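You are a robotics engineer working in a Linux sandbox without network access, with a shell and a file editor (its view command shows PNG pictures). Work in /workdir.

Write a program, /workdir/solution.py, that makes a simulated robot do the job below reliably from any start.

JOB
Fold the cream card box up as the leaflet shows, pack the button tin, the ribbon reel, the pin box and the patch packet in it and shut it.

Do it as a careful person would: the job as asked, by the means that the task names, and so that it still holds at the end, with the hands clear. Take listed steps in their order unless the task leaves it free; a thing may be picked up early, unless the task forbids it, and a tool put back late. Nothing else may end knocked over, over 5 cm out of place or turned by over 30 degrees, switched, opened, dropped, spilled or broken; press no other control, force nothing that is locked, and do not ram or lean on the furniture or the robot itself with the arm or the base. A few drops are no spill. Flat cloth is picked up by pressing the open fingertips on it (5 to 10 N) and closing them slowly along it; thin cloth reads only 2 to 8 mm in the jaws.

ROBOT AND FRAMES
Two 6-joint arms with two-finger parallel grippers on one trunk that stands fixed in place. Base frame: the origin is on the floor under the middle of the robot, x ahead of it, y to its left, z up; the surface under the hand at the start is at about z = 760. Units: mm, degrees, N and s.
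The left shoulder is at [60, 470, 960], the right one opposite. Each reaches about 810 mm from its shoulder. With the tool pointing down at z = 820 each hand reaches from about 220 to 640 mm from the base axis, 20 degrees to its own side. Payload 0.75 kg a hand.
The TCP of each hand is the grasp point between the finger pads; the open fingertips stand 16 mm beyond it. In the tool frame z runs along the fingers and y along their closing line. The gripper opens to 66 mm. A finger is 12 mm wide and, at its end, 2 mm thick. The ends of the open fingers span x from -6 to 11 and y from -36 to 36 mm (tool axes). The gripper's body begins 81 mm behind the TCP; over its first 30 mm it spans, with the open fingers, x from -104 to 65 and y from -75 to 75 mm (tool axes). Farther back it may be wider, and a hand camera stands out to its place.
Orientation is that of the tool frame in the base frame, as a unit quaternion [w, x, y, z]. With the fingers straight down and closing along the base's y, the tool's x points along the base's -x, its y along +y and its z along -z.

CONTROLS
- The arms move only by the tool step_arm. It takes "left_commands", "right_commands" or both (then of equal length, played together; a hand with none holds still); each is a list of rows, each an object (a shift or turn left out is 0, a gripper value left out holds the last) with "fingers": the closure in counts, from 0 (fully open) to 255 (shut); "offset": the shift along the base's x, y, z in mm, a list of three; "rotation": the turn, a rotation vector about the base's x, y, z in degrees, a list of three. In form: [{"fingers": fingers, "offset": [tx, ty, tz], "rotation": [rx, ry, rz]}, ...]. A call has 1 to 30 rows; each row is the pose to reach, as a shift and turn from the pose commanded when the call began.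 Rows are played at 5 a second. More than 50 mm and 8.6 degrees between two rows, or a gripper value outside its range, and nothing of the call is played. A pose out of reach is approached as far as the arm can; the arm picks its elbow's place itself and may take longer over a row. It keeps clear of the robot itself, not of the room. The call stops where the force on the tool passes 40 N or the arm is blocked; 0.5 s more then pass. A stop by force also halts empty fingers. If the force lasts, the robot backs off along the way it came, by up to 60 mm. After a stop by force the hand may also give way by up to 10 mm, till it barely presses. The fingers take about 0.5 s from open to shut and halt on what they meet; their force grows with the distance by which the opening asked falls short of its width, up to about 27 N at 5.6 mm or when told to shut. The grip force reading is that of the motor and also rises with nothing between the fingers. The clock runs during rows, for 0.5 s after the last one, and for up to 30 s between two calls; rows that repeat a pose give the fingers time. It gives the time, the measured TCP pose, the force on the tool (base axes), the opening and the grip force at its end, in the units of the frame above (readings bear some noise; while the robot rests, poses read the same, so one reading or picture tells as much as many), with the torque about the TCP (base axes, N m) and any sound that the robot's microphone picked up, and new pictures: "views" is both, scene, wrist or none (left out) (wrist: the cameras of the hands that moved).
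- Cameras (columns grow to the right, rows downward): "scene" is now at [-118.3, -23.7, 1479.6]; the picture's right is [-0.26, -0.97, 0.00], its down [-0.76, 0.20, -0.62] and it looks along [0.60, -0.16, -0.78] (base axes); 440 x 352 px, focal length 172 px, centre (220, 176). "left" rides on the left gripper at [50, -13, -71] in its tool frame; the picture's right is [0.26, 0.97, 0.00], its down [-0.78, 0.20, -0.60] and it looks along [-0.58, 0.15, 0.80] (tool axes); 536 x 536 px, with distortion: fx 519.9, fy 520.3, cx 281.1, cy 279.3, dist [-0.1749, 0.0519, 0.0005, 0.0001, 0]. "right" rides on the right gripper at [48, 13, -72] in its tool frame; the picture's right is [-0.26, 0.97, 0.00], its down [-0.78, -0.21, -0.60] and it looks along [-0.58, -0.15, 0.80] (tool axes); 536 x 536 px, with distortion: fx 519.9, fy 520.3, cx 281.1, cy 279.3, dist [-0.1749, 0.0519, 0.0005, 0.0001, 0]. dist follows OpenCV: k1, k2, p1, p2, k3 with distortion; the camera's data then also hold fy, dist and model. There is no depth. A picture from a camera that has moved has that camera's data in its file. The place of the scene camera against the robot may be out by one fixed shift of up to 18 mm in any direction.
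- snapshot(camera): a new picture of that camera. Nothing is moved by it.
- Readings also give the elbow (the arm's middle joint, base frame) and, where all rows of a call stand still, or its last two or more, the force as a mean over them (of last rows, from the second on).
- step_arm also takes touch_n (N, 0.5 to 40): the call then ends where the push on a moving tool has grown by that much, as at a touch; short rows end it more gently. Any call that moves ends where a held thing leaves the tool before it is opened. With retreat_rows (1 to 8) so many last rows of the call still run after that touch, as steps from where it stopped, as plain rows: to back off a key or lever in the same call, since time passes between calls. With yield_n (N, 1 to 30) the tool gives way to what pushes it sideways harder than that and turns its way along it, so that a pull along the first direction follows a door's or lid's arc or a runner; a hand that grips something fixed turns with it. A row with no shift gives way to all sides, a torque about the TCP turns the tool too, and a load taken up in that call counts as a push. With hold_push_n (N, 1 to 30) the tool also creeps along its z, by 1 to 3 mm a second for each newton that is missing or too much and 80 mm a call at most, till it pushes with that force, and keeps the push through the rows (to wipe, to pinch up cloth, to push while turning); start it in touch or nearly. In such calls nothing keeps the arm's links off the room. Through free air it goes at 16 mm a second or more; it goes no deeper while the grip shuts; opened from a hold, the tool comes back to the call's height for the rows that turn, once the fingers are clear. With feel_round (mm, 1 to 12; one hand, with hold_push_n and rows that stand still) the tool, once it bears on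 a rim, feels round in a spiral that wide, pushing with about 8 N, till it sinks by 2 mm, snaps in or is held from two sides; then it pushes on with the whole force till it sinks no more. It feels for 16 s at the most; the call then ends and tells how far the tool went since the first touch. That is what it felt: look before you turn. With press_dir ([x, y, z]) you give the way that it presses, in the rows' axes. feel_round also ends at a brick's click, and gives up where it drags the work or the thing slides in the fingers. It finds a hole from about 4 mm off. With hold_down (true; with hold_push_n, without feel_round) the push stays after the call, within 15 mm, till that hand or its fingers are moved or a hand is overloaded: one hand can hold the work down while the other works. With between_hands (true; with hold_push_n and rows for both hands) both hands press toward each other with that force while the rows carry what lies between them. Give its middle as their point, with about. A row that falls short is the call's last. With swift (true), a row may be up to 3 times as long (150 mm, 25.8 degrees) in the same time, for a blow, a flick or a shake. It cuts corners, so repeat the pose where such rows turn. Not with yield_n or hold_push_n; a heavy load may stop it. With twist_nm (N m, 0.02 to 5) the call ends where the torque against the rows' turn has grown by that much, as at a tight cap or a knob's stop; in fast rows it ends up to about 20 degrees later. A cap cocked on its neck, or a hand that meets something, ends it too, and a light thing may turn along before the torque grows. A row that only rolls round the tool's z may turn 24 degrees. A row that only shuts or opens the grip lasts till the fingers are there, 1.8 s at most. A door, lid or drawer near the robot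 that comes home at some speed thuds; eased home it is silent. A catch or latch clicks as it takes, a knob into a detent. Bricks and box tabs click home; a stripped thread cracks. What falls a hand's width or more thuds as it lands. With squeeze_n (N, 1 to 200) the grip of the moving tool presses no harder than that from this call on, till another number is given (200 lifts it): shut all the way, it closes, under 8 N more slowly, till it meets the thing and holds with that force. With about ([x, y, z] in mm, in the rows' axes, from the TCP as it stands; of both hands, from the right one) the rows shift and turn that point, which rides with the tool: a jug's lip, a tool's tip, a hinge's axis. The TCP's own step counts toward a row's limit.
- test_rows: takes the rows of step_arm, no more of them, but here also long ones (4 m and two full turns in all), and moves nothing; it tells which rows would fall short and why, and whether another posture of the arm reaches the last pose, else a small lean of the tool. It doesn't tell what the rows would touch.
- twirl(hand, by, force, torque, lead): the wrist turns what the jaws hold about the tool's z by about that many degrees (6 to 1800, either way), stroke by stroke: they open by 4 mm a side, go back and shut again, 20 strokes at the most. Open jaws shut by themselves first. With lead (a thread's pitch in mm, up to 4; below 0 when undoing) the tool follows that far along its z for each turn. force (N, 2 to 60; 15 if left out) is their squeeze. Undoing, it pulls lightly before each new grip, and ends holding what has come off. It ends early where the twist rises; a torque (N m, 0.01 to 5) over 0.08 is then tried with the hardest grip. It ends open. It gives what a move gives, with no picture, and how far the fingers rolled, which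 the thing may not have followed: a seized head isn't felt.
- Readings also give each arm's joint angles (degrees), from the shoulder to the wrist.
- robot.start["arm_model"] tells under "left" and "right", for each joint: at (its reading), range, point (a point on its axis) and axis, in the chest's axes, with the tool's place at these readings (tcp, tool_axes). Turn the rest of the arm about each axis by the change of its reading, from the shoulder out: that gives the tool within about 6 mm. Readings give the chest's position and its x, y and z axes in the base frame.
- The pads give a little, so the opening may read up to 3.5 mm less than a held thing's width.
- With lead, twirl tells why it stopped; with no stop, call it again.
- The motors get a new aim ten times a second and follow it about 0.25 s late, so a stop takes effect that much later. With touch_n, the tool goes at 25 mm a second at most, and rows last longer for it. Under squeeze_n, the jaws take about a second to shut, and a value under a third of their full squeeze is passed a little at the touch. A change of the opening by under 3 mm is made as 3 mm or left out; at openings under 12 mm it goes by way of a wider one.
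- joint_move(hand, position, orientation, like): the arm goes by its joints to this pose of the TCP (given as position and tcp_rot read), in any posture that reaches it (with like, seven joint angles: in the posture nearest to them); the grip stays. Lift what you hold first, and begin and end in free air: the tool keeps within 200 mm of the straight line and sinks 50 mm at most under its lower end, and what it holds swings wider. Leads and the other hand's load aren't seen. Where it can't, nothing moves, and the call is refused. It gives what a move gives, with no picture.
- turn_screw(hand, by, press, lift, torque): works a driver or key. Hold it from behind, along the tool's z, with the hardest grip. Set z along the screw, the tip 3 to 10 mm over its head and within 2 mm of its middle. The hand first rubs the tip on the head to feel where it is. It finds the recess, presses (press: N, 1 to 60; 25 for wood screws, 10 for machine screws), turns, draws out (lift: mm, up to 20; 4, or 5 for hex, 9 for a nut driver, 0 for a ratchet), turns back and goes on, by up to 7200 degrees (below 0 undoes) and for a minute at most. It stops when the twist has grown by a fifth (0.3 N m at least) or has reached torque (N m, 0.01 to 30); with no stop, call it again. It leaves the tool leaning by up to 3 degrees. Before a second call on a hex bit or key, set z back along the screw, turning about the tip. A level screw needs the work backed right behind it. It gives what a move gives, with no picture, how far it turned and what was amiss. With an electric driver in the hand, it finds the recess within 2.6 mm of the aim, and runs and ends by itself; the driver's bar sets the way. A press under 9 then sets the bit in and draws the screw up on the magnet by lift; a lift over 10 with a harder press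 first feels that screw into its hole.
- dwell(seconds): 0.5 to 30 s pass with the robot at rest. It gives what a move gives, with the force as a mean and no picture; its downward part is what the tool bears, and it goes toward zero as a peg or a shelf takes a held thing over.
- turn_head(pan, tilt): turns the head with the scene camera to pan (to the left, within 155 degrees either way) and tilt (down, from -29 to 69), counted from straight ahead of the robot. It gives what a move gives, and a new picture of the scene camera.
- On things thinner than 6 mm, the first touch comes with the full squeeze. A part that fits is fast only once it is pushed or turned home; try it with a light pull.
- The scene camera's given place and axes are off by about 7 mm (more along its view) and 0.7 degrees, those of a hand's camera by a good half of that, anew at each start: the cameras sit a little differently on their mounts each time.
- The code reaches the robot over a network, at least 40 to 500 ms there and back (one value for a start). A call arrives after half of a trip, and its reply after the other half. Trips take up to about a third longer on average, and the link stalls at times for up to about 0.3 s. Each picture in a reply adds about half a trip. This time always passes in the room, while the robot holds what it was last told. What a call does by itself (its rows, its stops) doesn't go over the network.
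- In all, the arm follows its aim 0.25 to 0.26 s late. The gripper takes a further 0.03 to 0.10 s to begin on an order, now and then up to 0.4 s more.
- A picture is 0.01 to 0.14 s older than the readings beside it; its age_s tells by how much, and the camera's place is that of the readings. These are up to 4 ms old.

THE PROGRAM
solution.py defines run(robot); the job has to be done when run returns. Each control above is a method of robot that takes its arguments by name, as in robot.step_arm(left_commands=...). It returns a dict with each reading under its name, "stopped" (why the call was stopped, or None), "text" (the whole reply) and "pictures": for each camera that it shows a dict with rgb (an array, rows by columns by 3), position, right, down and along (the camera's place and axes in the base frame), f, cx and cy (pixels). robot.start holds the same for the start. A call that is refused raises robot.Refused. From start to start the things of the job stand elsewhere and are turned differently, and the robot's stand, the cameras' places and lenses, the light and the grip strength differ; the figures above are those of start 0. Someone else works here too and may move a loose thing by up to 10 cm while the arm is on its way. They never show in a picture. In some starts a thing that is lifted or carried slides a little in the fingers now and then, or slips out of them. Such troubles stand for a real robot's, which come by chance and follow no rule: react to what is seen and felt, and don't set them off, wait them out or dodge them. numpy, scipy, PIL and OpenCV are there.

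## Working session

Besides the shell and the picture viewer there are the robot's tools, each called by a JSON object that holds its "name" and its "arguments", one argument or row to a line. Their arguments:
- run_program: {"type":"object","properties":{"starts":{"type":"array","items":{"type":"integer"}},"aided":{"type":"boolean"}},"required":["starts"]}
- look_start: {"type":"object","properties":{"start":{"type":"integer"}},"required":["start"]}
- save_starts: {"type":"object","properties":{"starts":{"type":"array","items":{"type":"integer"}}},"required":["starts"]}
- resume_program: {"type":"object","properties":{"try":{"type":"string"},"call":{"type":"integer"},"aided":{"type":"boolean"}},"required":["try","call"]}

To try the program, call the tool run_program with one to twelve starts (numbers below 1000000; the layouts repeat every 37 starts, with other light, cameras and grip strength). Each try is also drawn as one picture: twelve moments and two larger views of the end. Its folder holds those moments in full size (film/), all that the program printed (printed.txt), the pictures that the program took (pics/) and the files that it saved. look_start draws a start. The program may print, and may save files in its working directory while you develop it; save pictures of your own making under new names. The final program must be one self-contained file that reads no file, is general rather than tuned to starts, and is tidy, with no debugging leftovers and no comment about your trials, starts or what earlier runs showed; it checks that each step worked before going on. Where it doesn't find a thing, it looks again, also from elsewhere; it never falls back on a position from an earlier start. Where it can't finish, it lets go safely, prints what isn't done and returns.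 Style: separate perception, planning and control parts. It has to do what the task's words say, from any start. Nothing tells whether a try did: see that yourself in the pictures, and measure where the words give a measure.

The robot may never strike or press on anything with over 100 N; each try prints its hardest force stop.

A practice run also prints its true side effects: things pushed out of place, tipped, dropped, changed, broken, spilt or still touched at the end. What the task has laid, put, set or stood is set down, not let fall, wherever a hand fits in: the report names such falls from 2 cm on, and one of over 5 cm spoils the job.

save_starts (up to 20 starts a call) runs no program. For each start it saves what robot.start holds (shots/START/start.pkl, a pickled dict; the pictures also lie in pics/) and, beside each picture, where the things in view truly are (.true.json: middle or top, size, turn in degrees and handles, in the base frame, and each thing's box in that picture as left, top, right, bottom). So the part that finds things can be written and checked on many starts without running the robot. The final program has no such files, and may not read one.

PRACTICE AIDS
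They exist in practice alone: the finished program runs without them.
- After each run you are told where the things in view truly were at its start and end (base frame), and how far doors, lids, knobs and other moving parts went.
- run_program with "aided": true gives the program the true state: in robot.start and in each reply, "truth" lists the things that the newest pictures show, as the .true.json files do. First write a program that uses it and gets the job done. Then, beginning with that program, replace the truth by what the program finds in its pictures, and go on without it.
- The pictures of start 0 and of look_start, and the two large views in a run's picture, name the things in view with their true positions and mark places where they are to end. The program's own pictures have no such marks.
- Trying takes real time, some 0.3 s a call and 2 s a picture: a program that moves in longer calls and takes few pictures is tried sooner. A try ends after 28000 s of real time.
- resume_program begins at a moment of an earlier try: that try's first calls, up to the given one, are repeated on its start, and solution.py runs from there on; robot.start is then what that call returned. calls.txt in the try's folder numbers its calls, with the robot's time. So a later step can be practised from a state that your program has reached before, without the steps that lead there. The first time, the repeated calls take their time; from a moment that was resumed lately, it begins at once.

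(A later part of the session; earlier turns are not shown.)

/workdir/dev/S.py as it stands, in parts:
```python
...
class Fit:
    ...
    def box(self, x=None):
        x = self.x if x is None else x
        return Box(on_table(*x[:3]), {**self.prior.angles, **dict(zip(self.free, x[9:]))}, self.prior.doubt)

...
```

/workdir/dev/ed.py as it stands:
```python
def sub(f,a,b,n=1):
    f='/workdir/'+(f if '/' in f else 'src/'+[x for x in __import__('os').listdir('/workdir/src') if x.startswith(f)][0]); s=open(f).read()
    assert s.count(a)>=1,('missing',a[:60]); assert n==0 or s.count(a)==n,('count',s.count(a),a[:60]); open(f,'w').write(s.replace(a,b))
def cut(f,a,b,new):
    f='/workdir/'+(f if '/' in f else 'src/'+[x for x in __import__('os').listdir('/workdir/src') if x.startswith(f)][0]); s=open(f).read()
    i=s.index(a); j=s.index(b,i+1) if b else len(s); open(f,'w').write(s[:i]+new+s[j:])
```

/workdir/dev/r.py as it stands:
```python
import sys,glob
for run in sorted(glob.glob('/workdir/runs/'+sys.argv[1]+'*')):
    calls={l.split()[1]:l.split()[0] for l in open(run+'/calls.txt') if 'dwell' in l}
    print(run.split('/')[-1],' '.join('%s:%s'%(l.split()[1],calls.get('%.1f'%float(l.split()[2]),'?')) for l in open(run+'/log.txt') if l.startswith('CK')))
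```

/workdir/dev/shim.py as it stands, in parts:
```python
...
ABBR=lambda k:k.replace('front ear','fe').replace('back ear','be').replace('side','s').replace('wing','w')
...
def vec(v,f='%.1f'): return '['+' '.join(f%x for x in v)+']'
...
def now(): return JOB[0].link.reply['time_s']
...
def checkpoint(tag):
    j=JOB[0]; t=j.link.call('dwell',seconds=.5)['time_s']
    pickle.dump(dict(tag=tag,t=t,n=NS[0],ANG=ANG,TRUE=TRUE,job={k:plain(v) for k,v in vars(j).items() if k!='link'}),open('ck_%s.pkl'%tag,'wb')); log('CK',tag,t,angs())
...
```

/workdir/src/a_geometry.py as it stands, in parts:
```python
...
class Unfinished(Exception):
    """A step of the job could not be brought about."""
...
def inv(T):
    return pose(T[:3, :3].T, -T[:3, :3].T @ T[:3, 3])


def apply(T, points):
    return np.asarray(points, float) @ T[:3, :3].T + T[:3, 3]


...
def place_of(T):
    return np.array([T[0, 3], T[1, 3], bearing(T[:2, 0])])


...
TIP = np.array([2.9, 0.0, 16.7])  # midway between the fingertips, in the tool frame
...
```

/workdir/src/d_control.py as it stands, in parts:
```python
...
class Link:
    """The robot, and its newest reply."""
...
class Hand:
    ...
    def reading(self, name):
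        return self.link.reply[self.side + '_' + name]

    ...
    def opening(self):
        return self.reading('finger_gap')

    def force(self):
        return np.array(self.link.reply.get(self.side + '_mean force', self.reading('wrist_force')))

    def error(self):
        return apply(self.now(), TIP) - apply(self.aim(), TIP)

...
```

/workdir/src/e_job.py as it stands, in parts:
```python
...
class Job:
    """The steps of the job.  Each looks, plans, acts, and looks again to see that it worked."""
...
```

```bash
cd /workdir; for s in 3 1 6 8; do echo "=== $s"; sed -n '/^CK pack/,$p' runs/091_start$s/log.txt | cut -c1-260 | head -30; done
```

```text
=== 3
CK pack 1972.1 front=90 top=84 inner=95 fe-=90 fe+=90 s-=90 s+=91 back=26 be-=91 w-=98 lid=-1 be+=92 w+=100 flap=52
 t1980 l v95 [384 -215 -4] [-8 -2 0] 0.75/534 
 t2002 r v96 [385 -212 -4] [-7 1 0] 0.55/374 
 t2060 l v97 [380 -210 -4] [-10 -3 -0] 0.68/261 flap=48(+13 0.1)
 t2124 r v98 [382 -200 -4] [-12 -2 -0] 0.71/226 
  closure 173 back=87 lid=85 flap=92
 t2144 r v99 [386 -198 -4] [-7 -0 -0] 0.67/315 lid=92(-0 0.8)
  closure 180 back=88 lid=92 flap=88
CK shut 2158.4 front=90 top=84 inner=95 fe-=90 fe+=90 s-=90 s+=91 back=88 be-=90 w-=98 lid=92 be+=90 w+=100 flap=88
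END 2167.8 front=90 top=84 inner=95 fe-=90 fe+=90 s-=90 s+=91 back=88 be-=90 w-=98 lid=92 be+=90 w+=100 flap=88
=== 1
CK pack 1950.0 inner=99 top=80 front=90 fe-=90 s-=90 fe+=90 be-=90 s+=90 back=25 w-=98 lid=-1 be+=91 flap=52 w+=100
 t1957 l v105 [389 -216 -4] [-7 3 0] 0.70/526 
 t1976 r v106 [391 -218 -4] [-6 3 -0] 0.74/410 
 t2028 l v107 [392 -214 -4] [-5 3 0] 0.67/304 flap=52(+6 0.8)
 t2089 r v108 [396 -207 -4] [-6 4 1] 0.79/190 
  closure 173 back=87 lid=86 flap=91
 t2109 r v109 [396 -207 -4] [-6 4 1] 0.71/300 lid=92(+1 0.7)
  closure 181 back=88 lid=92 flap=87
CK shut 2121.7 inner=99 top=80 front=90 fe-=90 s-=90 fe+=90 be-=89 s+=90 back=88 w-=98 lid=92 be+=89 flap=87 w+=99
END 2129.9 inner=99 top=80 front=90 fe-=90 s-=90 fe+=90 be-=89 s+=90 back=88 w-=98 lid=92 be+=90 flap=87 w+=99
=== 6
CK pack 2496.6 fe-=90 front=90 top=82 inner=97 s-=90 fe+=90 s+=89 be-=91 back=26 w+=99 be+=93 lid=-1 flap=54 w-=100
 t2516 r v103 [409 -215 -3] [-2 7 1] 0.70/284 
 t2527 l v104 [410 -216 -3] [-1 6 1] 0.67/544 
 t2545 r v105 [410 -216 -3] [-1 6 1] 0.64/391 
 t2601 l v106 [410 -211 -3] [-2 6 1] 0.69/306 
 t2667 r v107 [411 -206 -3] [-3 3 1] 0.79/170 
  closure 173 back=87 lid=85 flap=91
 t2688 r v108 [413 -205 -3] [-1 4 1] 0.66/312 lid=92(-0 0.8)
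  closure 180 back=88 lid=92 flap=88
CK shut 2701.7 fe-=90 front=90 top=82 inner=97 s-=90 fe+=90 s+=89 be-=90 back=88 w+=98 be+=89 lid=92 flap=88 w-=100
END 2711.8 fe-=90 front=90 top=82 inner=97 s-=90 fe+=90 s+=89 be-=90 back=88 w+=98 be+=90 lid=92 flap=88 w-=100
=== 8
CK pack 2864.7 fe-=90 s-=89 top=82 inner=98 front=90 be-=94 fe+=90 back=25 s+=90 be+=91 flap=53 lid=-1 w-=99 w+=100
 t2872 l v121 [430 -212 -4] [18 -12 -1] 0.78/555 
 t2891 r v122 [421 -210 -4] [9 -10 -1] 0.68/381 
 t2947 l v123 [445 -199 -10] [21 -12 -1] 0.77/406 
 t3032 r v124 [434 -180 -10] [11 3 -1] 0.69/227 be-=90(+6 0.0)
  closure 176 back=87 flap=92 lid=84
 t3058 r v125 [431 -191 -10] [8 -8 -1] 0.71/292 be-=90(+5 0.0) lid=93(+0 0.8)
  closure 181 back=88 flap=87 lid=93
CK shut 3071.4 fe-=90 s-=89 top=81 inner=98 front=90 be-=90 fe+=90 back=88 s+=90 be+=90 flap=87 lid=93 w-=98 w+=100
END 3081.8 fe-=90 s-=89 top=81 inner=98 front=90 be-=90 fe+=90 back=88 s+=90 be+=90 flap=87 lid=93 w-=98 w+=100
```

```bash
cd /workdir; python3 dev/r.py 091 2>&1 | cut -c1-250; cat dev/x1.py; cat dev/b.sh; cat src/a_geometry.py | sed -n 150,387p
```

```text
091_start0 find_work:26 fold_sides:212 fold_ears:299 crease_hem:356 crease_front:397 tuck_front:499 crease_lid:705 raise_lid:768 pack:959
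091_start1 find_work:27 fold_sides:257 fold_ears:347 crease_hem:438 crease_front:499 tuck_front:610 crease_lid:856 raise_lid:912 pack:1117 shut:1190
091_start10 find_work:44
091_start13 find_work:26 fold_sides:217 fold_ears:302 crease_hem:387 crease_front:450 tuck_front:559 crease_lid:749 raise_lid:806
091_start14 find_work:26
091_start17 find_work:26 fold_sides:247 fold_ears:350 crease_hem:426 crease_front:470 tuck_front:585 crease_lid:838 raise_lid:897 pack:1103
091_start3 find_work:26 fold_sides:205 fold_ears:297 crease_hem:369 crease_front:449 tuck_front:565 crease_lid:759 raise_lid:817 pack:1007 shut:1080
091_start30 find_work:25 fold_sides:208 fold_ears:294 crease_hem:386 crease_front:448
091_start4 find_work:26 fold_sides:206 fold_ears:295 crease_hem:375 crease_front:417 tuck_front:520
091_start5 find_work:25 fold_sides:220 fold_ears:312 crease_hem:371 crease_front:416 tuck_front:534 crease_lid:777 raise_lid:836 pack:1058
091_start6 find_work:26 fold_sides:190 fold_ears:277 crease_hem:393 crease_front:432 tuck_front:658 crease_lid:951 raise_lid:1008 pack:1223 shut:1301
091_start8 find_work:25 fold_sides:257 fold_ears:356 crease_hem:432 crease_front:474 tuck_front:824 crease_lid:1054 raise_lid:1112 pack:1370 shut:1445
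def setup(job):
    f=Job.lead_flap
    def sw(self,*a): checkpoint('swing'); OPT['trace']=2; OPT['keys']=['back','lid','flap']; OPT['cams']=('scene',); f(self,*a)
    Job.lead_flap=sw
    if OPT.get('from')=='raise_lid': OPT['until']=2000
def extra(job): pass
#!/bin/bash
cd /workdir; cat src/[a-e]_*.py dev/shim.py "$@" > solution.py; python3 -m py_compile solution.py
def joint_frames(side, q):
    """The frames of the six joints, and that of the tool."""
    T = shift(*SHOULDER[side])
    chain = []
    for axis, angle, link in zip(AXES, q, LINKS):
        T = T @ pose(rot(axis, angle), (0, 0, 0))
        chain.append(T)
        T = T @ shift(*link)
    return chain + [T]


def forward(side, q):
    return joint_frames(side, q)[-1]


def inverse(side, T):
    """Joint angles for a tool pose with the elbow up, or None out of reach."""
    wrist = T[:3, 3] - 199.9 * T[:3, 2] - SHOULDER[side]
    upper, fore, crook = np.hypot(59.5, 300), 300.0, bearing((300, 59.5))
    cos = (wrist @ wrist - upper ** 2 - fore ** 2) / (2 * upper * fore)
    if abs(cos) > 1:
        return None
    bend = np.degrees(np.arccos(cos))
    q1 = bearing(wrist)
    q2 = bearing((wrist[2], np.hypot(*wrist[:2]))) - bearing((upper, 0) + fore * heading(bend)) - crook
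    q3 = bend + crook
    M = (rot('z', q1) @ rot('y', q2 + q3)).T @ T[:3, :3]
    q5 = np.degrees(np.arccos(np.clip(M[2, 2], -1, 1)))
    return np.array([q1, q2, q3, bearing(M[:2, 2]), q5, bearing((-M[2, 0], M[2, 1]))])


def torques(chain, point, force, joints=6):
    """What a force at a point asks of the first joints, in N m."""
    result = np.zeros(6)
    for j, frame in enumerate(chain[:joints]):
        result[j] = frame[:3, 'xyz'.index(AXES[j])] @ np.cross(point - frame[:3, 3], force) / 1000
    return result


def weight_torques(chain):
    return sum(torques(chain, apply(chain[k], centre), (0, 0, -9.81 * mass), k + 1) for k, centre, mass in MASSES)


def finger_points(sign, gap):
    """Points on the edges of one finger, in the tool frame."""
    return np.array([(x, sign * (gap / 2 + y), TIP[2] - h) for h in np.linspace(0, 62, 12)
                     for x, y in ((-2 - 0.41 * h, 0.12 * h), (7.8 + 0.41 * h, 0.12 * h),
                                  (7.8 + 0.25 * h, 1.3 + 0.43 * h), (-2 - 0.25 * h, 1.3 + 0.43 * h))])


def tip_pose(R, point, y=0.0, x=0.0):
    """The tool pose that has the place (x, y) in the plane of the fingertips at a point."""
    return pose(R, np.asarray(point, float) - R @ (TIP + (x, y, 0)))


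class Arm:
    """An arm's true geometry: offsets of its six joints, of its camera's mount and of its foot."""

    def __init__(self, side):
        self.side = side
        self.offsets = np.zeros(18)
        self.calibrated = False

    def foot(self):
        return twist(self.offsets[12:], SHOULDER[self.side])

    def mount(self):
        return MOUNT[self.side] @ twist(self.offsets[6:12])

    def tool(self, q):
        return self.foot() @ forward(self.side, q + self.offsets[:6])

    def camera(self, q):
        return self.tool(q) @ self.mount()

    def joints(self, T):
        q = inverse(self.side, inv(self.foot()) @ T)
        return None if q is None else q - self.offsets[:6]

    def ease(self, *path):
        """How many degrees the joints keep inside their ranges along a path; negative if it can't be done."""
        Q = [self.joints(T) for T in path]
        if any(q is None for q in Q):
            return -999.0
        Q = np.array(Q)
        if len(Q) > 1 and np.abs(np.diff(Q, axis=0)).max() > 150:
            return -500.0
        return float(min((Q - RANGES[:, 0]).min(), (RANGES[:, 1] - Q).min()))


# ======================================================================================
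# Model of the box
# ======================================================================================
# Box frame: origin under the middle of the floor, y toward the front wall, z up.
# '+' names the panels on the side of +x, which lies away from the robot.

CARD = 3.0


def mirrored(points):
    return [(-x, y) for x, y in points][::-1]


def symmetric(points):
    return points + mirrored(points)


SIDE = [(96.5, -88.4), (147.3, -88.4), (147.3, 88.4), (96.5, 88.4)]
FRONT_EAR = [(99.6, 88.4), (145.6, 88.4), (145.6, 127.5), (135.4, 148), (99.6, 148)]
BACK_EAR = [(99.6, -146), (135.4, -146), (145.6, -126.7), (145.6, -88.4), (99.6, -88.4)]
WING = [(91.5, -309.4), (135.1, -291.8), (135, -195.4), (127.5, -180), (118.5, -166), (109, -156),
        (100, -150), (91.5, -148.5)]
SLOT = [(35, 82.6), (35, 87), (71.2, 87), (71.2, 82.6)]
# name: parent, middle of the crease, direction away from the parent, outline in the flat blank
PANELS = {
    'floor': (None, None, None, symmetric([(96.5, -91.5), (96.5, 91.5)])),
    'side+': ('floor', (96.5, 0), (1, 0), SIDE),
    'side-': ('floor', (-96.5, 0), (-1, 0), mirrored(SIDE)),
    'front ear+': ('side+', (122, 88.4), (0, 1), FRONT_EAR),
    'front ear-': ('side-', (-122, 88.4), (0, 1), mirrored(FRONT_EAR)),
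    'back ear+': ('side+', (122, -88.4), (0, -1), BACK_EAR),
    'back ear-': ('side-', (-122, -88.4), (0, -1), mirrored(BACK_EAR)),
    'front': ('floor', (0, 91.5), (0, 1), symmetric([(97.5, 91.5), (97.5, 142.6)])),
    'top': ('front', (0, 142.6), (0, 1), symmetric([(94, 142.6), (94, 149.3)])),
    'inner': ('top', (0, 149.3), (0, 1),
              symmetric([(94, 149.3), (91.6, 198.4), (71, 198.4), (69, 201.3), (38, 201.3), (36, 198.4)])),
    'back': ('floor', (0, -91.5), (0, -1), symmetric([(96.5, -142.7), (96.5, -91.5)])),
    'lid': ('back', (0, -142.7), (0, -1), symmetric([(92.9, -316), (92.9, -142.7)])),
    'wing+': ('lid', (91.5, -230), (1, 0), WING),
    'wing-': ('lid', (-91.5, -230), (-1, 0), mirrored(WING)),
    'flap': ('lid', (0, -316), (0, -1), symmetric([(75.1, -358.6), (87.5, -316)]))}
NAMES = list(PANELS)
TUCKED = {'side+': 89.0, 'side-': 89.0, 'front ear+': 89.6, 'front ear-': 89.6, 'front': 89.5, 'top': 84.0, 'inner': 95.0}
HINGES = NAMES[1:]


def signed(name, sign):
    return name + ('+' if sign > 0 else '-')


def panel_frames(angles):
    """For each panel, the motion that takes it from the flat blank to its folded place."""
    frames = {'floor': np.eye(4)}
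    for name in HINGES:
        parent, (x, y), (dx, dy), _ = PANELS[name]
        angle = angles.get(name, 0.0)
        frames[name] = frames[parent] @ turn_about((dy, -dx, 0), (x, y, CARD / 2), angle) if angle else frames[parent]
    return frames


def outline_samples(step=5.0):
    """Rows of (panel, x, y, outward x, outward y, panel across a crease or -1, panel across a slit or -1)."""
    def panel_at(point, among):
        return next((NAMES.index(other) for other in among if inside(PANELS[other][3], *point)), -1)

    rows = []
    for index, name in enumerate(NAMES):
        others = [other for other in NAMES if other != name]
        joined = [other for other in others if name == PANELS[other][0] or other == PANELS[name][0]]
        for polygon in [PANELS[name][3]] + ([SLOT, mirrored(SLOT)] if name == 'floor' else []):
            corners = np.array(polygon, float)
            for a, b in zip(corners, np.roll(corners, -1, 0)):
                count = int(np.linalg.norm(b - a) / step + 0.2)
                out = unit((b - a)[::-1] * (1, -1))
                for t in (np.arange(count) + 0.5) / max(count, 1):
                    p = a + t * (b - a)
                    rows.append((index, *p, *out, panel_at(p + 0.5 * out, joined), panel_at(p + 4.2 * out, NAMES)))
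    return np.array(rows, float)


SAMPLES = outline_samples()


def rest_angle(reached):
    """Where a crease springs back to from the farthest angle that it was bent to."""
    return max(0.0, 0.6 * (reached - 14))


class Box:
    """What is known of the box: its pose, the angles of its creases, and how far each is in doubt."""

    def __init__(self, T, angles=None, doubt=None):
        self.pose = T
        self.angles = {**dict.fromkeys(HINGES, 0.0), **(angles or {})}
        self.doubt = dict(doubt or {})

    def expect(self, name, angle, doubt=8.0):
        self.angles[name] = float(angle)
        self.doubt[name] = doubt

    def but(self, angles, doubt=0.0):
        """The same box with some creases at other angles."""
        return Box(self.pose, {**self.angles, **angles}, {**self.doubt, **dict.fromkeys(angles, doubt)})

    def closure(self):
        """How far the back wall and the lid are bent together; 180 when the box is shut."""
        return self.angles['back'] + self.angles['lid']

    def point(self, x, y, z):
        return apply(self.pose, (x, y, z))

    def facing(self, R):
        """A tool orientation that is given in the box's axes, counted from straight down."""
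        return self.pose[:3, :3] @ R @ DOWN

    def rim(self):
        """Points along the edges of the panels that stand off the table."""
        frames = panel_frames(self.angles)
        stack = np.array([frames[name] for name in NAMES])[SAMPLES[:, 0].astype(int)]
        points = np.einsum('nij,nj->ni', stack[:, :3], np.c_[SAMPLES[:, 1:3], [(CARD / 2, 1)] * len(SAMPLES)])
        return apply(self.pose, points[points[:, 2] > 8])


# ======================================================================================
# Model of the things to pack
# ======================================================================================

# name: hue in degrees, size (long, short, height), whether it is round
THINGS = {'ribbon reel': (355, (50, 50, 20), True), 'pin box': (50, (52, 36, 18), False),
          'patch packet': (130, (56, 42, 20), False), 'button tin': (225, (49, 49, 20), True)}
SHELF = TABLE + 3.3  # the floors of the tray and of the box


class Thing:
    """A thing that lies at (x, y, yaw), with its size as it lies."""

    def __init__(self, name, place, size=None):
        self.name, self.place = name, np.array(place, float)
        self.size, self.round = size or THINGS[name][1], THINGS[name][2]

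    def pose(self):
        return pose(rot('z', self.place[2]), (*self.place[:2], SHELF))

    def outline(self):
        """Points round its foot and its top."""
        ring = np.array([heading(angle) for angle in range(0, 360, 15)])
        ring = ring if self.round else ring / abs(ring).max(1, keepdims=True)
        return apply(self.pose(), [(x, y, z) for z in (0, self.size[2]) for x, y in ring * self.size[:2] / 2])
```

```bash
cd /workdir; ls runs/091_start17 | grep -v "^v0" | head -30; sed -n 1125,1132p runs/091_start17/calls.txt | cut -c1-600; ls runs/091_start17/film
```

```text
calls.txt
ck_crease_front.pkl
ck_crease_hem.pkl
ck_crease_lid.pkl
ck_find_work.pkl
ck_fold_ears.pkl
ck_fold_sides.pkl
ck_pack.pkl
ck_raise_lid.pkl
ck_tuck_front.pkl
film
film.png
log.txt
pics
printed.txt
solution.py
v100.pkl
v100.png
v101.pkl
v101.png
1125 2148.2 s step_arm
1126 2152.1 s step_arm
1127 2153.1 s step_arm
1128 2153.9 s step_arm
1129 2154.9 s step_arm
1130 2161.6 s step_arm
1131 2162.7 s step_arm
1132 2162.9 s snapshot
00_0s.png
01_58s.png
02_117s.png
03_237s.png
04_363s.png
05_557s.png
06_763s.png
07_940s.png
08_1159s.png
09_1589s.png
10_1961s.png
11_2306s.png
```

```bash
cd /workdir; python3 -c "
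import cv2,numpy as np
fs=['091_start17/v098','091_start0/v094','091_start5/v098','091_start3/v097','091_start6/v106','091_start1/v107']
im=[cv2.resize((255*(cv2.imread('runs/'+f+'.png')/255.)**.7).astype(np.uint8),(430,430)) for f in fs]
cv2.imwrite('/tmp/m.jpg',np.vstack([np.hstack(im[:3]),np.hstack(im[3:])]))"
```

```text
(no output)
```

View /tmp/m.jpg

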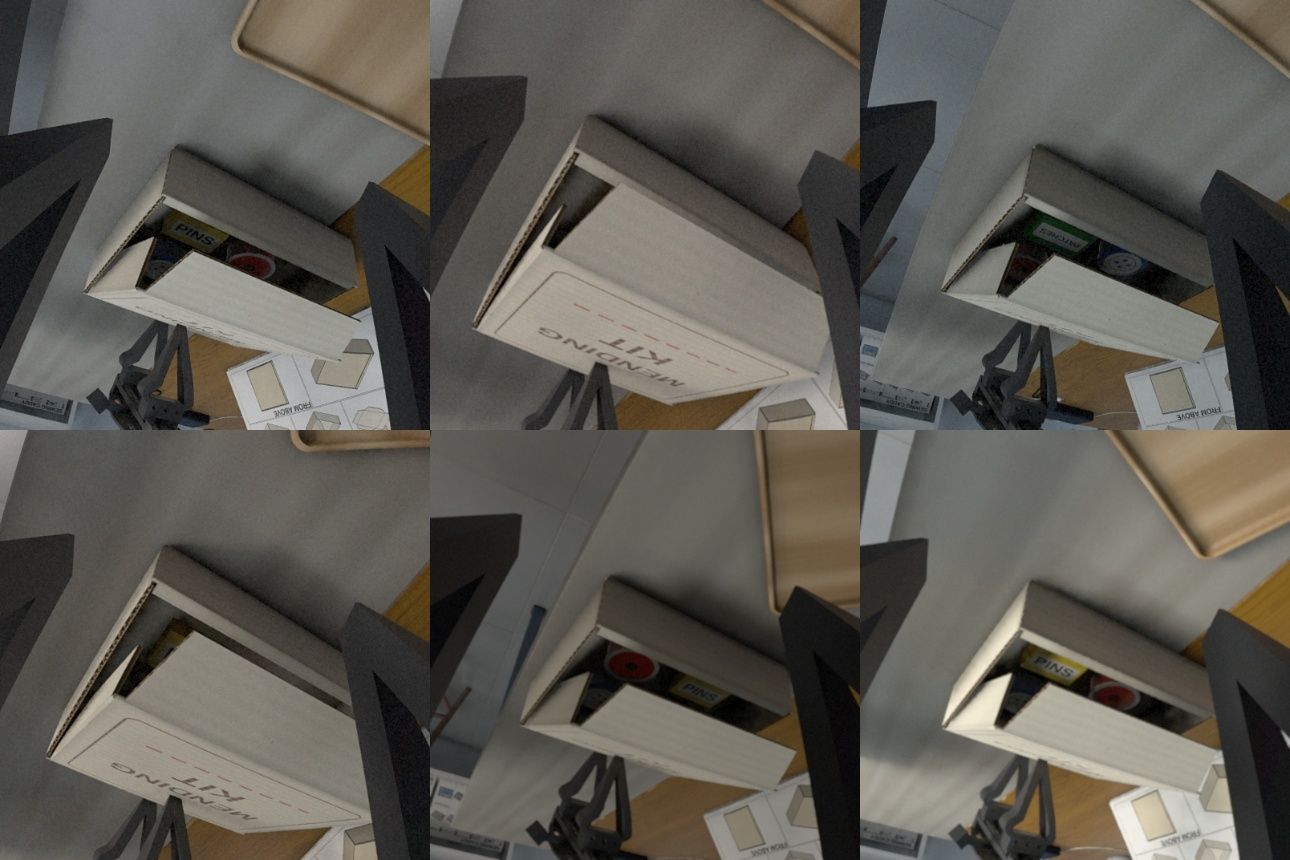

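```bash
cd /workdir/dev; cat > p1.py <<'E'
from ed import *
sub('dev/shim.py',"""    return r
Link.call=call""","""    try: trace(self,control,a,r)
    except Exception as e: TR.write('trace error %r\\n'%e)
    return r
TR=open('trace.txt','w'); NC=[0]; WAS={}
def trace(link,control,a,r):
    NC[0]+=1; j=JOB[0]
    if control!='step_arm' or j is None or j.box is None: return
    who='/'.join(f.name for f in traceback.extract_stack()[-9:-2] if f.name not in ('send','follow','call','run','<module>','main'))
    B=j.box.pose; out='%d t%.0f %s'%(NC[0],r['time_s'],who[-34:])
    for hand in link.hands:
        if hand.side+'_commands' in a:
            C=inv(B)@hand.now(); g=hand.opening()
            out+=' %s%s%s e%s F%s g%.0f/%.0f'%(hand.side[0],vec(apply(C,TIP-[0,g/2,0]),'%.0f'),vec(apply(C,TIP+[0,g/2,0]),'%.0f'),vec(B[:3,:3].T@hand.error(),'%.0f'),vec(B[:3,:3].T@hand.force(),'%.0f'),g,hand.reading('grasp_force'))
    ch=[k for k in ANG if abs(ANG[k]-WAS.get(k,0))>.9]; WAS.update({k:ANG[k] for k in ch})
    if 'box' in TRUE: out+=' B'+vec(place_of(inv(B)@TRUE['box']),'%.0f')+('z%.0f'%(TRUE['z']-761.5) if TRUE['z']>763.5 else '')
    TR.write(out+' '+' '.join('%s=%.0f'%(ABBR(k),ANG[k]) for k in ch)+'\\n'); TR.flush()
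Link.call=call""")
E
python3 p1.py; cat > x1.py <<'E'
def setup(job):
    f=Job.lead_flap
    def sw(self,*a): checkpoint('swing'); OPT['trace']=1; OPT['keys']=['back','lid','flap']; OPT['cams']=('scene',); f(self,*a); raise Unfinished('x')
    Job.lead_flap=sw
def extra(job): pass
E
cd ..; dev/b.sh dev/x1.py
```

```text
(no output)
```

{"name": "resume_program", "arguments": {
  "try": "091_start17",
  "call": 1103,
  "aided": true
}}

```text
start 17: the program ran to its end; ended at 2232 s after 75 calls; force stops 2, the hardest at 45 N; side effects: kit flap is still touched; picture: runs/092_start17/film.png
truly, at the start (base frame, mm): cream card box middle [392.0, -303.0, 761.0], turned 174.0 degrees; button tin middle [342.0, 37.0, 774.0], turned 95.0 degrees; cream card box inside top [392.0, -305.0, 763.0], turned 174.0 degrees; ribbon reel middle [420.0, 130.0, 774.0], turned 95.0 degrees; pin box middle [334.0, 123.0, 773.0], turned 95.0 degrees; patch packet middle [427.0, 44.0, 774.0], turned 95.0 degrees; wooden tray middle [381.0, 83.0, 766.0], turned 95.0 degrees; cream card box inner wall middle [410.0, -130.0, 761.0], turned to 0.0 degrees (shut 90.0, open 0.0); cream card box wall top middle [407.0, -158.0, 761.0], turned to 0.0 degrees (shut 90.0, open 0.0); cream card box right front ear middle [283.0, -174.0, 761.0], turned to -0.0 degrees (shut 90.0, open 0.0); cream card box front wall middle [404.0, -187.0, 761.0], turned to -0.0 degrees (shut 90.0, open 0.0); cream card box right side middle [271.0, -291.0, 761.0], turned to 0.0 degrees (shut 90.0, open 0.0); handwritten list middle [644.0, 127.0, 760.0], its own corners [[517.0, 141.0, 760.0], [588.0, 12.0, 760.0], [772.0, 112.0, 760.0], [701.0, 242.0, 760.0]], 100% lying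 open; blue shorts middle [319.0, 391.0, 791.0], its own corners (two of the hem, then the upper outer ends) [[270.0, 407.0, 761.0], [312.0, 291.0, 761.0], [353.0, 340.0, 761.0], [350.0, 385.0, 761.0]], the middle of its top edge [412.0, 421.0, 765.0], 26% lying open; cream card box left front ear middle [525.0, -198.0, 761.0], turned to -0.0 degrees (shut 90.0, open 0.0); cream card box right back ear middle [260.0, -408.0, 761.0], turned to 0.0 degrees (shut 90.0, open 0.0)
truly, at the end (base frame, mm): cream card box middle [391.0, -200.0, 761.0], turned 174.0 degrees; button tin middle [351.0, -239.0, 773.0], turned 151.0 degrees; cream card box inside top [391.0, -202.0, 763.0], turned 174.0 degrees; ribbon reel middle [423.0, -185.0, 773.0], turned -141.0 degrees; pin box middle [356.0, -168.0, 772.0], turned -6.0 degrees; cream card box lid flap middle [400.0, -112.0, 865.0], turned to 31.9 degrees (shut 90.0, open 0.0); cream card box wall top middle [400.0, -112.0, 813.0], turned to 87.8 degrees (shut 90.0, open 0.0); cream card box front wall middle [400.0, -109.0, 787.0], turned to 89.5 degrees (shut 90.0, open 0.0); cream card box inner wall middle [399.0, -116.0, 788.0], turned to 91.4 degrees (shut 90.0, open 0.0); cream card box lid middle [390.0, -214.0, 841.0], turned to 75.0 degrees (shut 90.0, open 0.0); cream card box right lid wing middle [302.0, -196.0, 824.0], turned to 97.7 degrees (shut 90.0, open 0.0); cream card box right side middle [295.0, -191.0, 787.0], turned to 90.6 degrees (shut 90.0, open 0.0); cream card box left lid wing middle [479.0, -213.0, 824.0], turned to 99.7 degrees (shut 90.0, open 0.0); cream card box left side middle [487.0, -209.0, 787.0], turned to 90.7 degrees (shut 90.0, open 0.0); wooden tray middle [381.0, 83.0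, 766.0], turned 95.0 degrees; cream card box right back ear middle [315.0, -282.0, 787.0], turned to 89.4 degrees (shut 90.0, open 0.0)
truly, parts that move: cream card box inner wall turns from 90 (shut) to 0 (open) degrees: 0 at the start, 0 to 155 on the way, 91.4 at the end; cream card box wall top turns from 90 (shut) to 0 (open) degrees: 0 at the start, 0 to 89.6 on the way, 87.8 at the end; cream card box right front ear turns from 90 (shut) to 0 (open) degrees: -0 at the start, -34.9 to 148.9 on the way, 89.6 at the end; cream card box front wall turns from 90 (shut) to 0 (open) degrees: -0 at the start, -0.1 to 91.1 on the way, 89.5 at the end; cream card box right side turns from 90 (shut) to 0 (open) degrees: 0 at the start, 0 to 149.8 on the way, 90.6 at the end; cream card box left front ear turns from 90 (shut) to 0 (open) degrees: -0 at the start, -37.5 to 144 on the way, 89.6 at the end; cream card box right back ear turns from 90 (shut) to 0 (open) degrees: 0 at the start, -35.3 to 169.3 on the way, 89.4 at the end; cream card box back wall turns from 90 (shut) to 0 (open) degrees: -0 at the start, -1.8 to 90.6 on the way, 85.6 at the end
FAIL x
```

```bash
cd /workdir; d=$(ls -d runs/* | tail -1); echo $d; grep -n "" $d/trace.txt | sed -n '/brace_lid/,$p' | cut -d: -f2- | cut -c1-200 | tail -75
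```

```text
runs/092_start17
4 t2099 shut/brace_lid/swing_lid/travel l[-100 36 96][-100 36 96] e[-3 0 -2] F[-2 4 1] g0/24 B[1 -7 -0] 
5 t2101 brace_lid/swing_lid/servo/servo l[-99 35 58][-99 35 58] e[-2 -1 -2] F[0 -1 1] g0/24 B[1 -7 -0] 
6 t2102 brace_lid/swing_lid/servo/servo l[-98 35 57][-98 35 57] e[-1 -1 -3] F[0 -0 0] g0/24 B[1 -7 -0] 
7 t2103 brace_lid/swing_lid/servo/servo l[-98 36 56][-98 36 56] e[-1 -0 -4] F[1 -2 -1] g0/24 B[1 -7 -0] 
8 t2104 shut/brace_lid/swing_lid l[-97 35 56][-97 35 56] e[-0 -1 3] F[0 -2 3] g0/24 B[1 -7 -0] 
9 t2106 shut/brace_lid/swing_lid/press l[-97 35 55][-97 35 55] e[-0 -1 2] F[1 -1 12] g0/24 B[1 -7 -0] 
10 t2108 swing_lid/survey/survey/travel l[-97 35 55][-97 35 55] e[-0 -1 2] F[-1 0 12] g0/24 r[-54 -250 170][-113 -222 170] e[3 0 -0] F[2 0 1] g66/0 B[1 -7 -0] 
12 t2117 shut/brace_lid/swing_lid/travel l[-98 34 55][-98 34 55] e[-0 -1 2] F[-1 1 14] g0/24 r[-1 -344 197][-1 -332 211] e[-1 -1 -1] F[-3 2 1] g19/0 B[0 -9 -1] 
13 t2121 shut/brace_lid/swing_lid l[-98 34 55][-98 34 55] e[-0 -1 2] F[1 -1 12] g0/24 r[1 -302 46][1 -290 61] e[1 -1 -1] F[0 -1 1] g19/0 B[0 -9 -1] 
14 t2128 shut/brace_lid/swing_lid l[-98 34 55][-98 34 55] e[-0 -1 2] F[-1 0 13] g0/24 r[1 -142 188][1 -128 201] e[1 -134 29] F[-1 -1 -1] g19/0 B[0 -9 -1] lid=8
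15 t2133 shut/brace_lid/swing_lid l[-98 34 55][-98 34 55] e[-0 -1 2] F[0 0 13] g0/25 r[1 -12 158][1 3 169] e[1 -3 -2] F[-2 -3 0] g19/0 B[0 -9 -1] lid=40
16 t2135 shut/brace_lid/swing_lid l[-96 35 67][-96 35 67] e[2 0 4] F[2 -3 -2] g0/24 B[0 -8 -1] 
17 t2136 t/brace_lid/swing_lid/let_go/relax l[-96 35 68][-96 35 68] e[1 0 5] F[0 -1 -2] g0/24 B[0 -8 -1] 
18 t2137 shut/brace_lid/swing_lid/let_go l[-96 35 69][-96 35 69] e[1 -0 6] F[0 -1 -1] g0/24 B[0 -8 -1] 
19 t2140 shut/brace_lid/swing_lid/let_go l[-96 91 133][-96 91 133] e[1 -2 1] F[2 -5 -1] g0/24 B[0 -8 -1] back=91
20 t2143 shut/brace_lid/servo/servo r[-0 -7 89][-0 10 96] e[-0 -0 1] F[-2 -0 1] g19/0 B[0 -8 -1] lid=68
21 t2147 shut/brace_lid r[1 -107 58][1 -44 75] e[1 2 1] F[2 2 0] g66/0 B[-0 -6 -1] 
22 t2151 shut/brace_lid/servo/servo r[2 -92 46][2 -46 74] e[2 -2 1] F[1 -1 2] g54/0 B[1 -6 -1] lid=65
23 t2152 shut/brace_lid/servo/servo r[1 -91 44][1 -46 73] e[1 -1 -0] F[2 0 2] g54/0 B[1 -5 -1] 
24 t2153 shut/brace_lid/servo/servo r[-2 -92 44][-1 -46 72] e[-1 -1 -1] F[1 -0 2] g54/0 B[-0 -5 -1] lid=68
25 t2154 shut/brace_lid/servo/servo r[-2 -92 44][-2 -46 72] e[-2 -1 -1] F[1 -1 2] g54/0 B[-0 -5 -1] 
27 t2162 lead_flap/survey/survey/travel l[-161 230 172][-100 254 171] e[0 -2 -1] F[2 -4 0] g66/0 B[-0 -5 -1] 
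28 t2163 lead_flap/survey/survey/travel l[-162 234 173][-100 256 173] e[-0 0 1] F[2 -2 -0] g66/0 B[-0 -5 -1] 
30 t2172 shut/sw/lead_flap/travel l[-14 141 163][-14 117 183] e[0 1 -1] F[-2 3 -0] g31/0 B[1 -9 -1] 
31 t2175 sw/lead_flap/servo/servo l[0 97 110][0 74 129] e[0 1 -3] F[-3 5 0] g31/0 B[1 -8 -1] 
32 t2176 sw/lead_flap/servo/servo l[-1 95 112][-1 71 132] e[-1 -2 -0] F[-4 4 0] g31/0 B[1 -8 -1] 
33 t2176 sw/lead_flap/servo/servo l[0 95 110][0 72 130] e[0 -1 -3] F[3 -3 1] g31/0 B[1 -8 -1] 
35 t2178 sw/lead_flap/servo/servo l[3 94 103][3 70 123] e[3 2 3] F[-2 3 2] g31/0 B[1 -8 -1] lid=69 flap=49
36 t2179 sw/lead_flap/servo/servo l[2 93 100][2 70 119] e[2 1 -1] F[-4 5 1] g31/0 B[1 -8 -1] lid=70 flap=51
37 t2180 sw/lead_flap/servo/servo l[2 93 100][2 69 120] e[2 1 0] F[-3 5 1] g31/0 B[1 -8 -1] 
39 t2182 sw/lead_flap/servo/servo l[2 87 94][2 63 114] e[2 1 -0] F[-3 6 2] g31/0 B[1 -8 -1] back=90 flap=68
40 t2183 sw/lead_flap/servo/servo l[2 87 94][2 63 114] e[2 1 0] F[-3 6 2] g31/1 B[1 -8 -1] lid=71
41 t2184 sw/lead_flap/servo/servo l[2 85 94][2 61 114] e[2 -1 0] F[1 1 2] g31/1 B[1 -8 -1] flap=73
43 t2185 sw/lead_flap/servo/servo l[2 83 91][2 60 111] e[2 2 -0] F[-3 8 2] g31/1 B[1 -8 -1] back=88 lid=72 flap=77
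44 t2186 sw/lead_flap/servo/servo l[2 82 92][2 58 112] e[2 1 1] F[-3 6 1] g31/1 B[1 -8 -1] flap=79
45 t2187 sw/lead_flap/servo/servo l[2 82 92][2 58 112] e[2 1 0] F[0 4 1] g31/1 B[1 -8 -1] 
47 t2188 sw/lead_flap/servo/servo l[2 79 89][2 55 109] e[2 2 -0] F[-4 9 1] g31/0 B[1 -8 -1] back=87 lid=74 flap=85
48 t2190 sw/lead_flap/servo/servo l[1 77 88][1 54 108] e[1 0 -2] F[-3 10 2] g31/2 B[1 -9 -1] be-=90 be+=90 lid=80 flap=68
49 t2190 sw/lead_flap/servo/servo l[1 77 88][1 54 108] e[1 0 -2] F[1 3 2] g31/2 B[1 -10 -1] 
51 t2192 sw/lead_flap/servo/servo l[2 78 84][2 54 104] e[2 1 -1] F[1 5 2] g31/2 B[2 -9 -1] lid=81
52 t2193 sw/lead_flap/servo/servo l[2 79 82][2 55 102] e[2 2 -3] F[3 2 2] g31/2 B[2 -9 -1] flap=65
53 t2194 sw/lead_flap/servo/servo l[-1 79 81][-1 55 101] e[-1 2 -5] F[-1 7 1] g31/1 B[0 -10 -1] lid=82 flap=60
55 t2195 sw/lead_flap/servo/servo r[-1 -98 42][-1 -52 70] e[-2 -4 -3] F[-1 -4 -0] g54/2 B[0 -10 -1] 
56 t2196 sw/lead_flap/servo/servo r[1 -97 43][1 -52 70] e[-0 -3 -3] F[-1 -7 -4] g53/4 B[1 -9 0] flap=61
58 t2201 shut/sw/lead_flap l[3 81 62][3 57 83] e[3 -1 13] F[-1 7 8] g31/2 B[4 -9 -1] lid=90 flap=29
59 t2205 sw/lead_flap/servo/servo l[-18 60 95][-18 37 115] e[-18 -14 10] F[-0 -0 -2] g31/0 B[1 -0 -1] back=90 lid=76 flap=34
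60 t2206 sw/lead_flap/servo/servo l[-17 60 96][-18 37 116] e[-18 -14 11] F[2 -3 -1] g31/0 B[1 -0 -1] 
61 t2206 sw/lead_flap/servo/servo l[-15 62 96][-16 39 116] e[-16 -12 11] F[1 -3 -1] g31/0 B[1 -0 -1] 
63 t2208 sw/lead_flap/servo/servo r[-2 -89 44][-3 -45 71] e[-3 4 -1] F[-2 -0 -1] g52/0 B[1 1 -1] 
64 t2209 sw/lead_flap/servo/servo r[1 -94 45][1 -50 73] e[-0 -1 -0] F[-1 0 -1] g52/0 B[1 1 -1] 
66 t2214 shut/sw/lead_flap l[-12 66 62][-12 44 81] e[-12 -12 12] F[0 0 8] g30/0 B[1 1 -1] lid=89 flap=20
67 t2217 shut/sw/lead_flap r[8 -92 51][8 -43 66] e[7 2 6] F[-2 -1 0] g52/0 B[1 1 -1] flap=17
68 t2218 shut/sw/lead_flap/let_go/relax l[-10 66 60][-11 44 80] e[-11 -12 11] F[-3 -1 8] g30/0 B[1 -0 -1] back=88 flap=13
69 t2220 shut/sw/lead_flap/let_go l[-10 66 60][-11 44 80] e[-11 -12 10] F[-2 -1 8] g30/0 B[1 -0 -1] lid=90 flap=11
70 t2222 shut/sw/lead_flap/let_go l[-13 122 103][-13 99 123] e[1 -0 1] F[4 -5 -2] g31/0 B[3 10 -2] back=86 lid=76 flap=31
71 t2223 shut/sw/lead_flap/relax r[6 -92 48][6 -43 63] e[5 2 3] F[-0 1 3] g52/0 B[3 10 -2] lid=80
72 t2225 shut/sw/lead_flap r[-0 -112 58][-0 -50 71] e[-1 -1 -0] F[0 -1 -2] g64/0 B[3 10 -2] lid=76
73 t2229 shut/sw/lead_flap r[1 -223 147][2 -161 160] e[0 -1 -1] F[1 0 -3] g64/0 B[3 10 -2] 
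74 t2230 shut/sw/lead_flap/rise r[1 -223 154][1 -161 167] e[-0 -1 -1] F[0 -0 -2] g64/0 B[3 10 -2] 
75 t2232 shut/sw/lead_flap/rise r[1 -223 216][2 -161 229] e[0 -1 -2] F[1 1 -1] g64/0 B[3 10 -2] 
```

```bash
cd /workdir; ls runs/092_start17 | grep ^d; python3 -c "
import cv2,numpy as np,glob
fs=sorted(glob.glob('runs/092_start17/d*.jpg'))[:8]
im=[cv2.resize(cv2.imread(f)[110:230,130:290],None,fx=2.4,fy=2.4,interpolation=cv2.INTER_CUBIC) for f in fs]
cv2.imwrite('/tmp/m.jpg',np.vstack([np.hstack(im[:4]),np.hstack(im[4:])]))"; grep cal runs/091_start*/log.txt | cut -c1-200
```

```text
d099_s3_scene.jpg
d100_s2_scene.jpg
d101_s2_scene.jpg
d102_s2_scene.jpg
d103_s2_scene.jpg
d104_s5_scene.jpg
d105_s4_scene.jpg
d106_s22_scene.jpg
d107_s1_scene.jpg
runs/091_start0/log.txt: t58 cal right [-0.0 -0.1 -0.1 3.5 -1.8 2.4 -0.0 0.1 0.1 2.4 -0.3 -3.1] [3.9 9.4 1.2]
runs/091_start0/log.txt: t251 cal left [1.1 0.3 0.0 0.4 1.5 -1.1 0.1 -0.0 -0.0 -2.7 5.9 6.7] [0.4 11.0 0.8]
runs/091_start1/log.txt: t60 cal right [-0.0 -0.7 -0.1 1.1 1.8 0.6 -0.3 -0.1 -0.0 -0.4 -3.7 6.5] [-6.4 2.4 0.5]
runs/091_start1/log.txt: t288 cal left [0.6 0.2 -0.7 -0.8 -0.2 -0.6 0.1 0.5 0.3 1.4 -1.9 9.7] [-8.2 3.8 0.6]
runs/091_start10/log.txt: t125 cal right [0.0 -0.1 -0.2 -1.9 -0.8 2.1 -0.1 -0.1 -0.1 3.4 -1.7 6.0] [6.6 -4.9 -0.4]
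runs/091_start13/log.txt: t58 cal right [0.0 0.1 0.3 -1.5 0.2 1.4 -0.3 -0.1 0.0 -0.7 -4.5 -7.2] [-1.6 -4.4 -0.4]
runs/091_start13/log.txt: t266 cal left [-0.2 -0.2 -0.1 -0.6 0.2 0.2 0.0 -0.0 -0.0 -0.3 -0.2 -6.8] [-1.3 -1.9 -0.5]
runs/091_start14/log.txt: t57 cal right [0.0 0.4 -0.1 -0.4 1.7 1.2 -0.0 0.1 0.1 -0.9 -1.9 8.1] [-5.4 -1.7 -0.5]
runs/091_start17/log.txt: t61 cal right [-0.0 0.3 0.3 2.8 -1.7 4.6 0.1 -0.3 -0.2 3.0 -0.4 1.3] [2.3 7.0 1.3]
runs/091_start17/log.txt: t277 cal left [0.6 -0.0 -0.3 1.2 -1.7 2.6 -0.0 -0.4 -0.2 -2.2 -1.2 -3.9] [0.0 8.0 0.5]
runs/091_start3/log.txt: t64 cal right [-0.0 -0.2 0.0 0.3 1.7 0.3 0.5 -0.2 -0.2 0.6 0.6 -4.5] [-6.9 0.7 0.6]
runs/091_start3/log.txt: t273 cal left [-0.7 0.3 0.1 4.5 2.1 0.7 0.3 0.3 0.2 3.4 1.3 4.2] [-8.0 0.9 0.5]
runs/091_start30/log.txt: t56 cal right [0.0 -0.3 0.1 -0.4 -0.9 -1.6 -0.0 -0.2 -0.1 -1.9 -1.7 6.6] [2.9 -1.6 -0.1]
runs/091_start30/log.txt: t255 cal left [-0.5 -0.2 -0.1 1.1 1.3 -0.2 -0.4 -0.1 -0.1 3.7 0.0 5.0] [3.7 -0.4 -0.3]
runs/091_start4/log.txt: t54 cal right [0.0 0.2 0.0 -0.4 -1.0 0.0 0.1 0.0 -0.0 3.1 1.7 3.3] [3.4 -1.4 0.2]
runs/091_start4/log.txt: t231 cal left [-0.7 0.7 -0.0 1.3 -0.5 0.3 -0.5 -0.0 -0.1 3.1 -2.1 -7.7] [3.7 -0.4 -0.2]
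runs/091_start5/log.txt: t50 cal right [-0.0 0.4 0.1 1.8 1.4 1.2 -0.3 0.2 0.2 1.3 -1.0 10.9] [-8.1 4.3 0.5]
runs/091_start5/log.txt: t280 cal left [-0.3 0.4 0.1 4.1 -0.7 -3.3 -0.4 0.4 0.2 2.0 0.3 3.8] [-8.4 6.7 0.2]
runs/091_start6/log.txt: t64 cal right [0.0 0.3 -0.2 1.6 0.3 0.4 -0.4 -0.2 -0.1 -0.6 -4.4 1.9] [-0.3 4.9 0.5]
runs/091_start6/log.txt: t289 cal left [0.6 0.3 -0.3 -0.4 -0.4 2.4 0.0 0.2 0.2 0.2 5.1 2.1] [-1.8 6.0 -0.0]
runs/091_start8/log.txt: t64 cal right [0.0 0.1 -0.1 -3.3 -0.6 2.4 -0.3 0.2 0.2 0.9 1.7 9.0] [5.3 -11.5 -0.7]
runs/091_start8/log.txt: t290 cal left [-0.1 -0.4 -0.8 0.0 -1.1 5.0 -0.3 0.4 0.5 -4.7 -2.3 8.7] [7.8 -8.4 -1.2]
```

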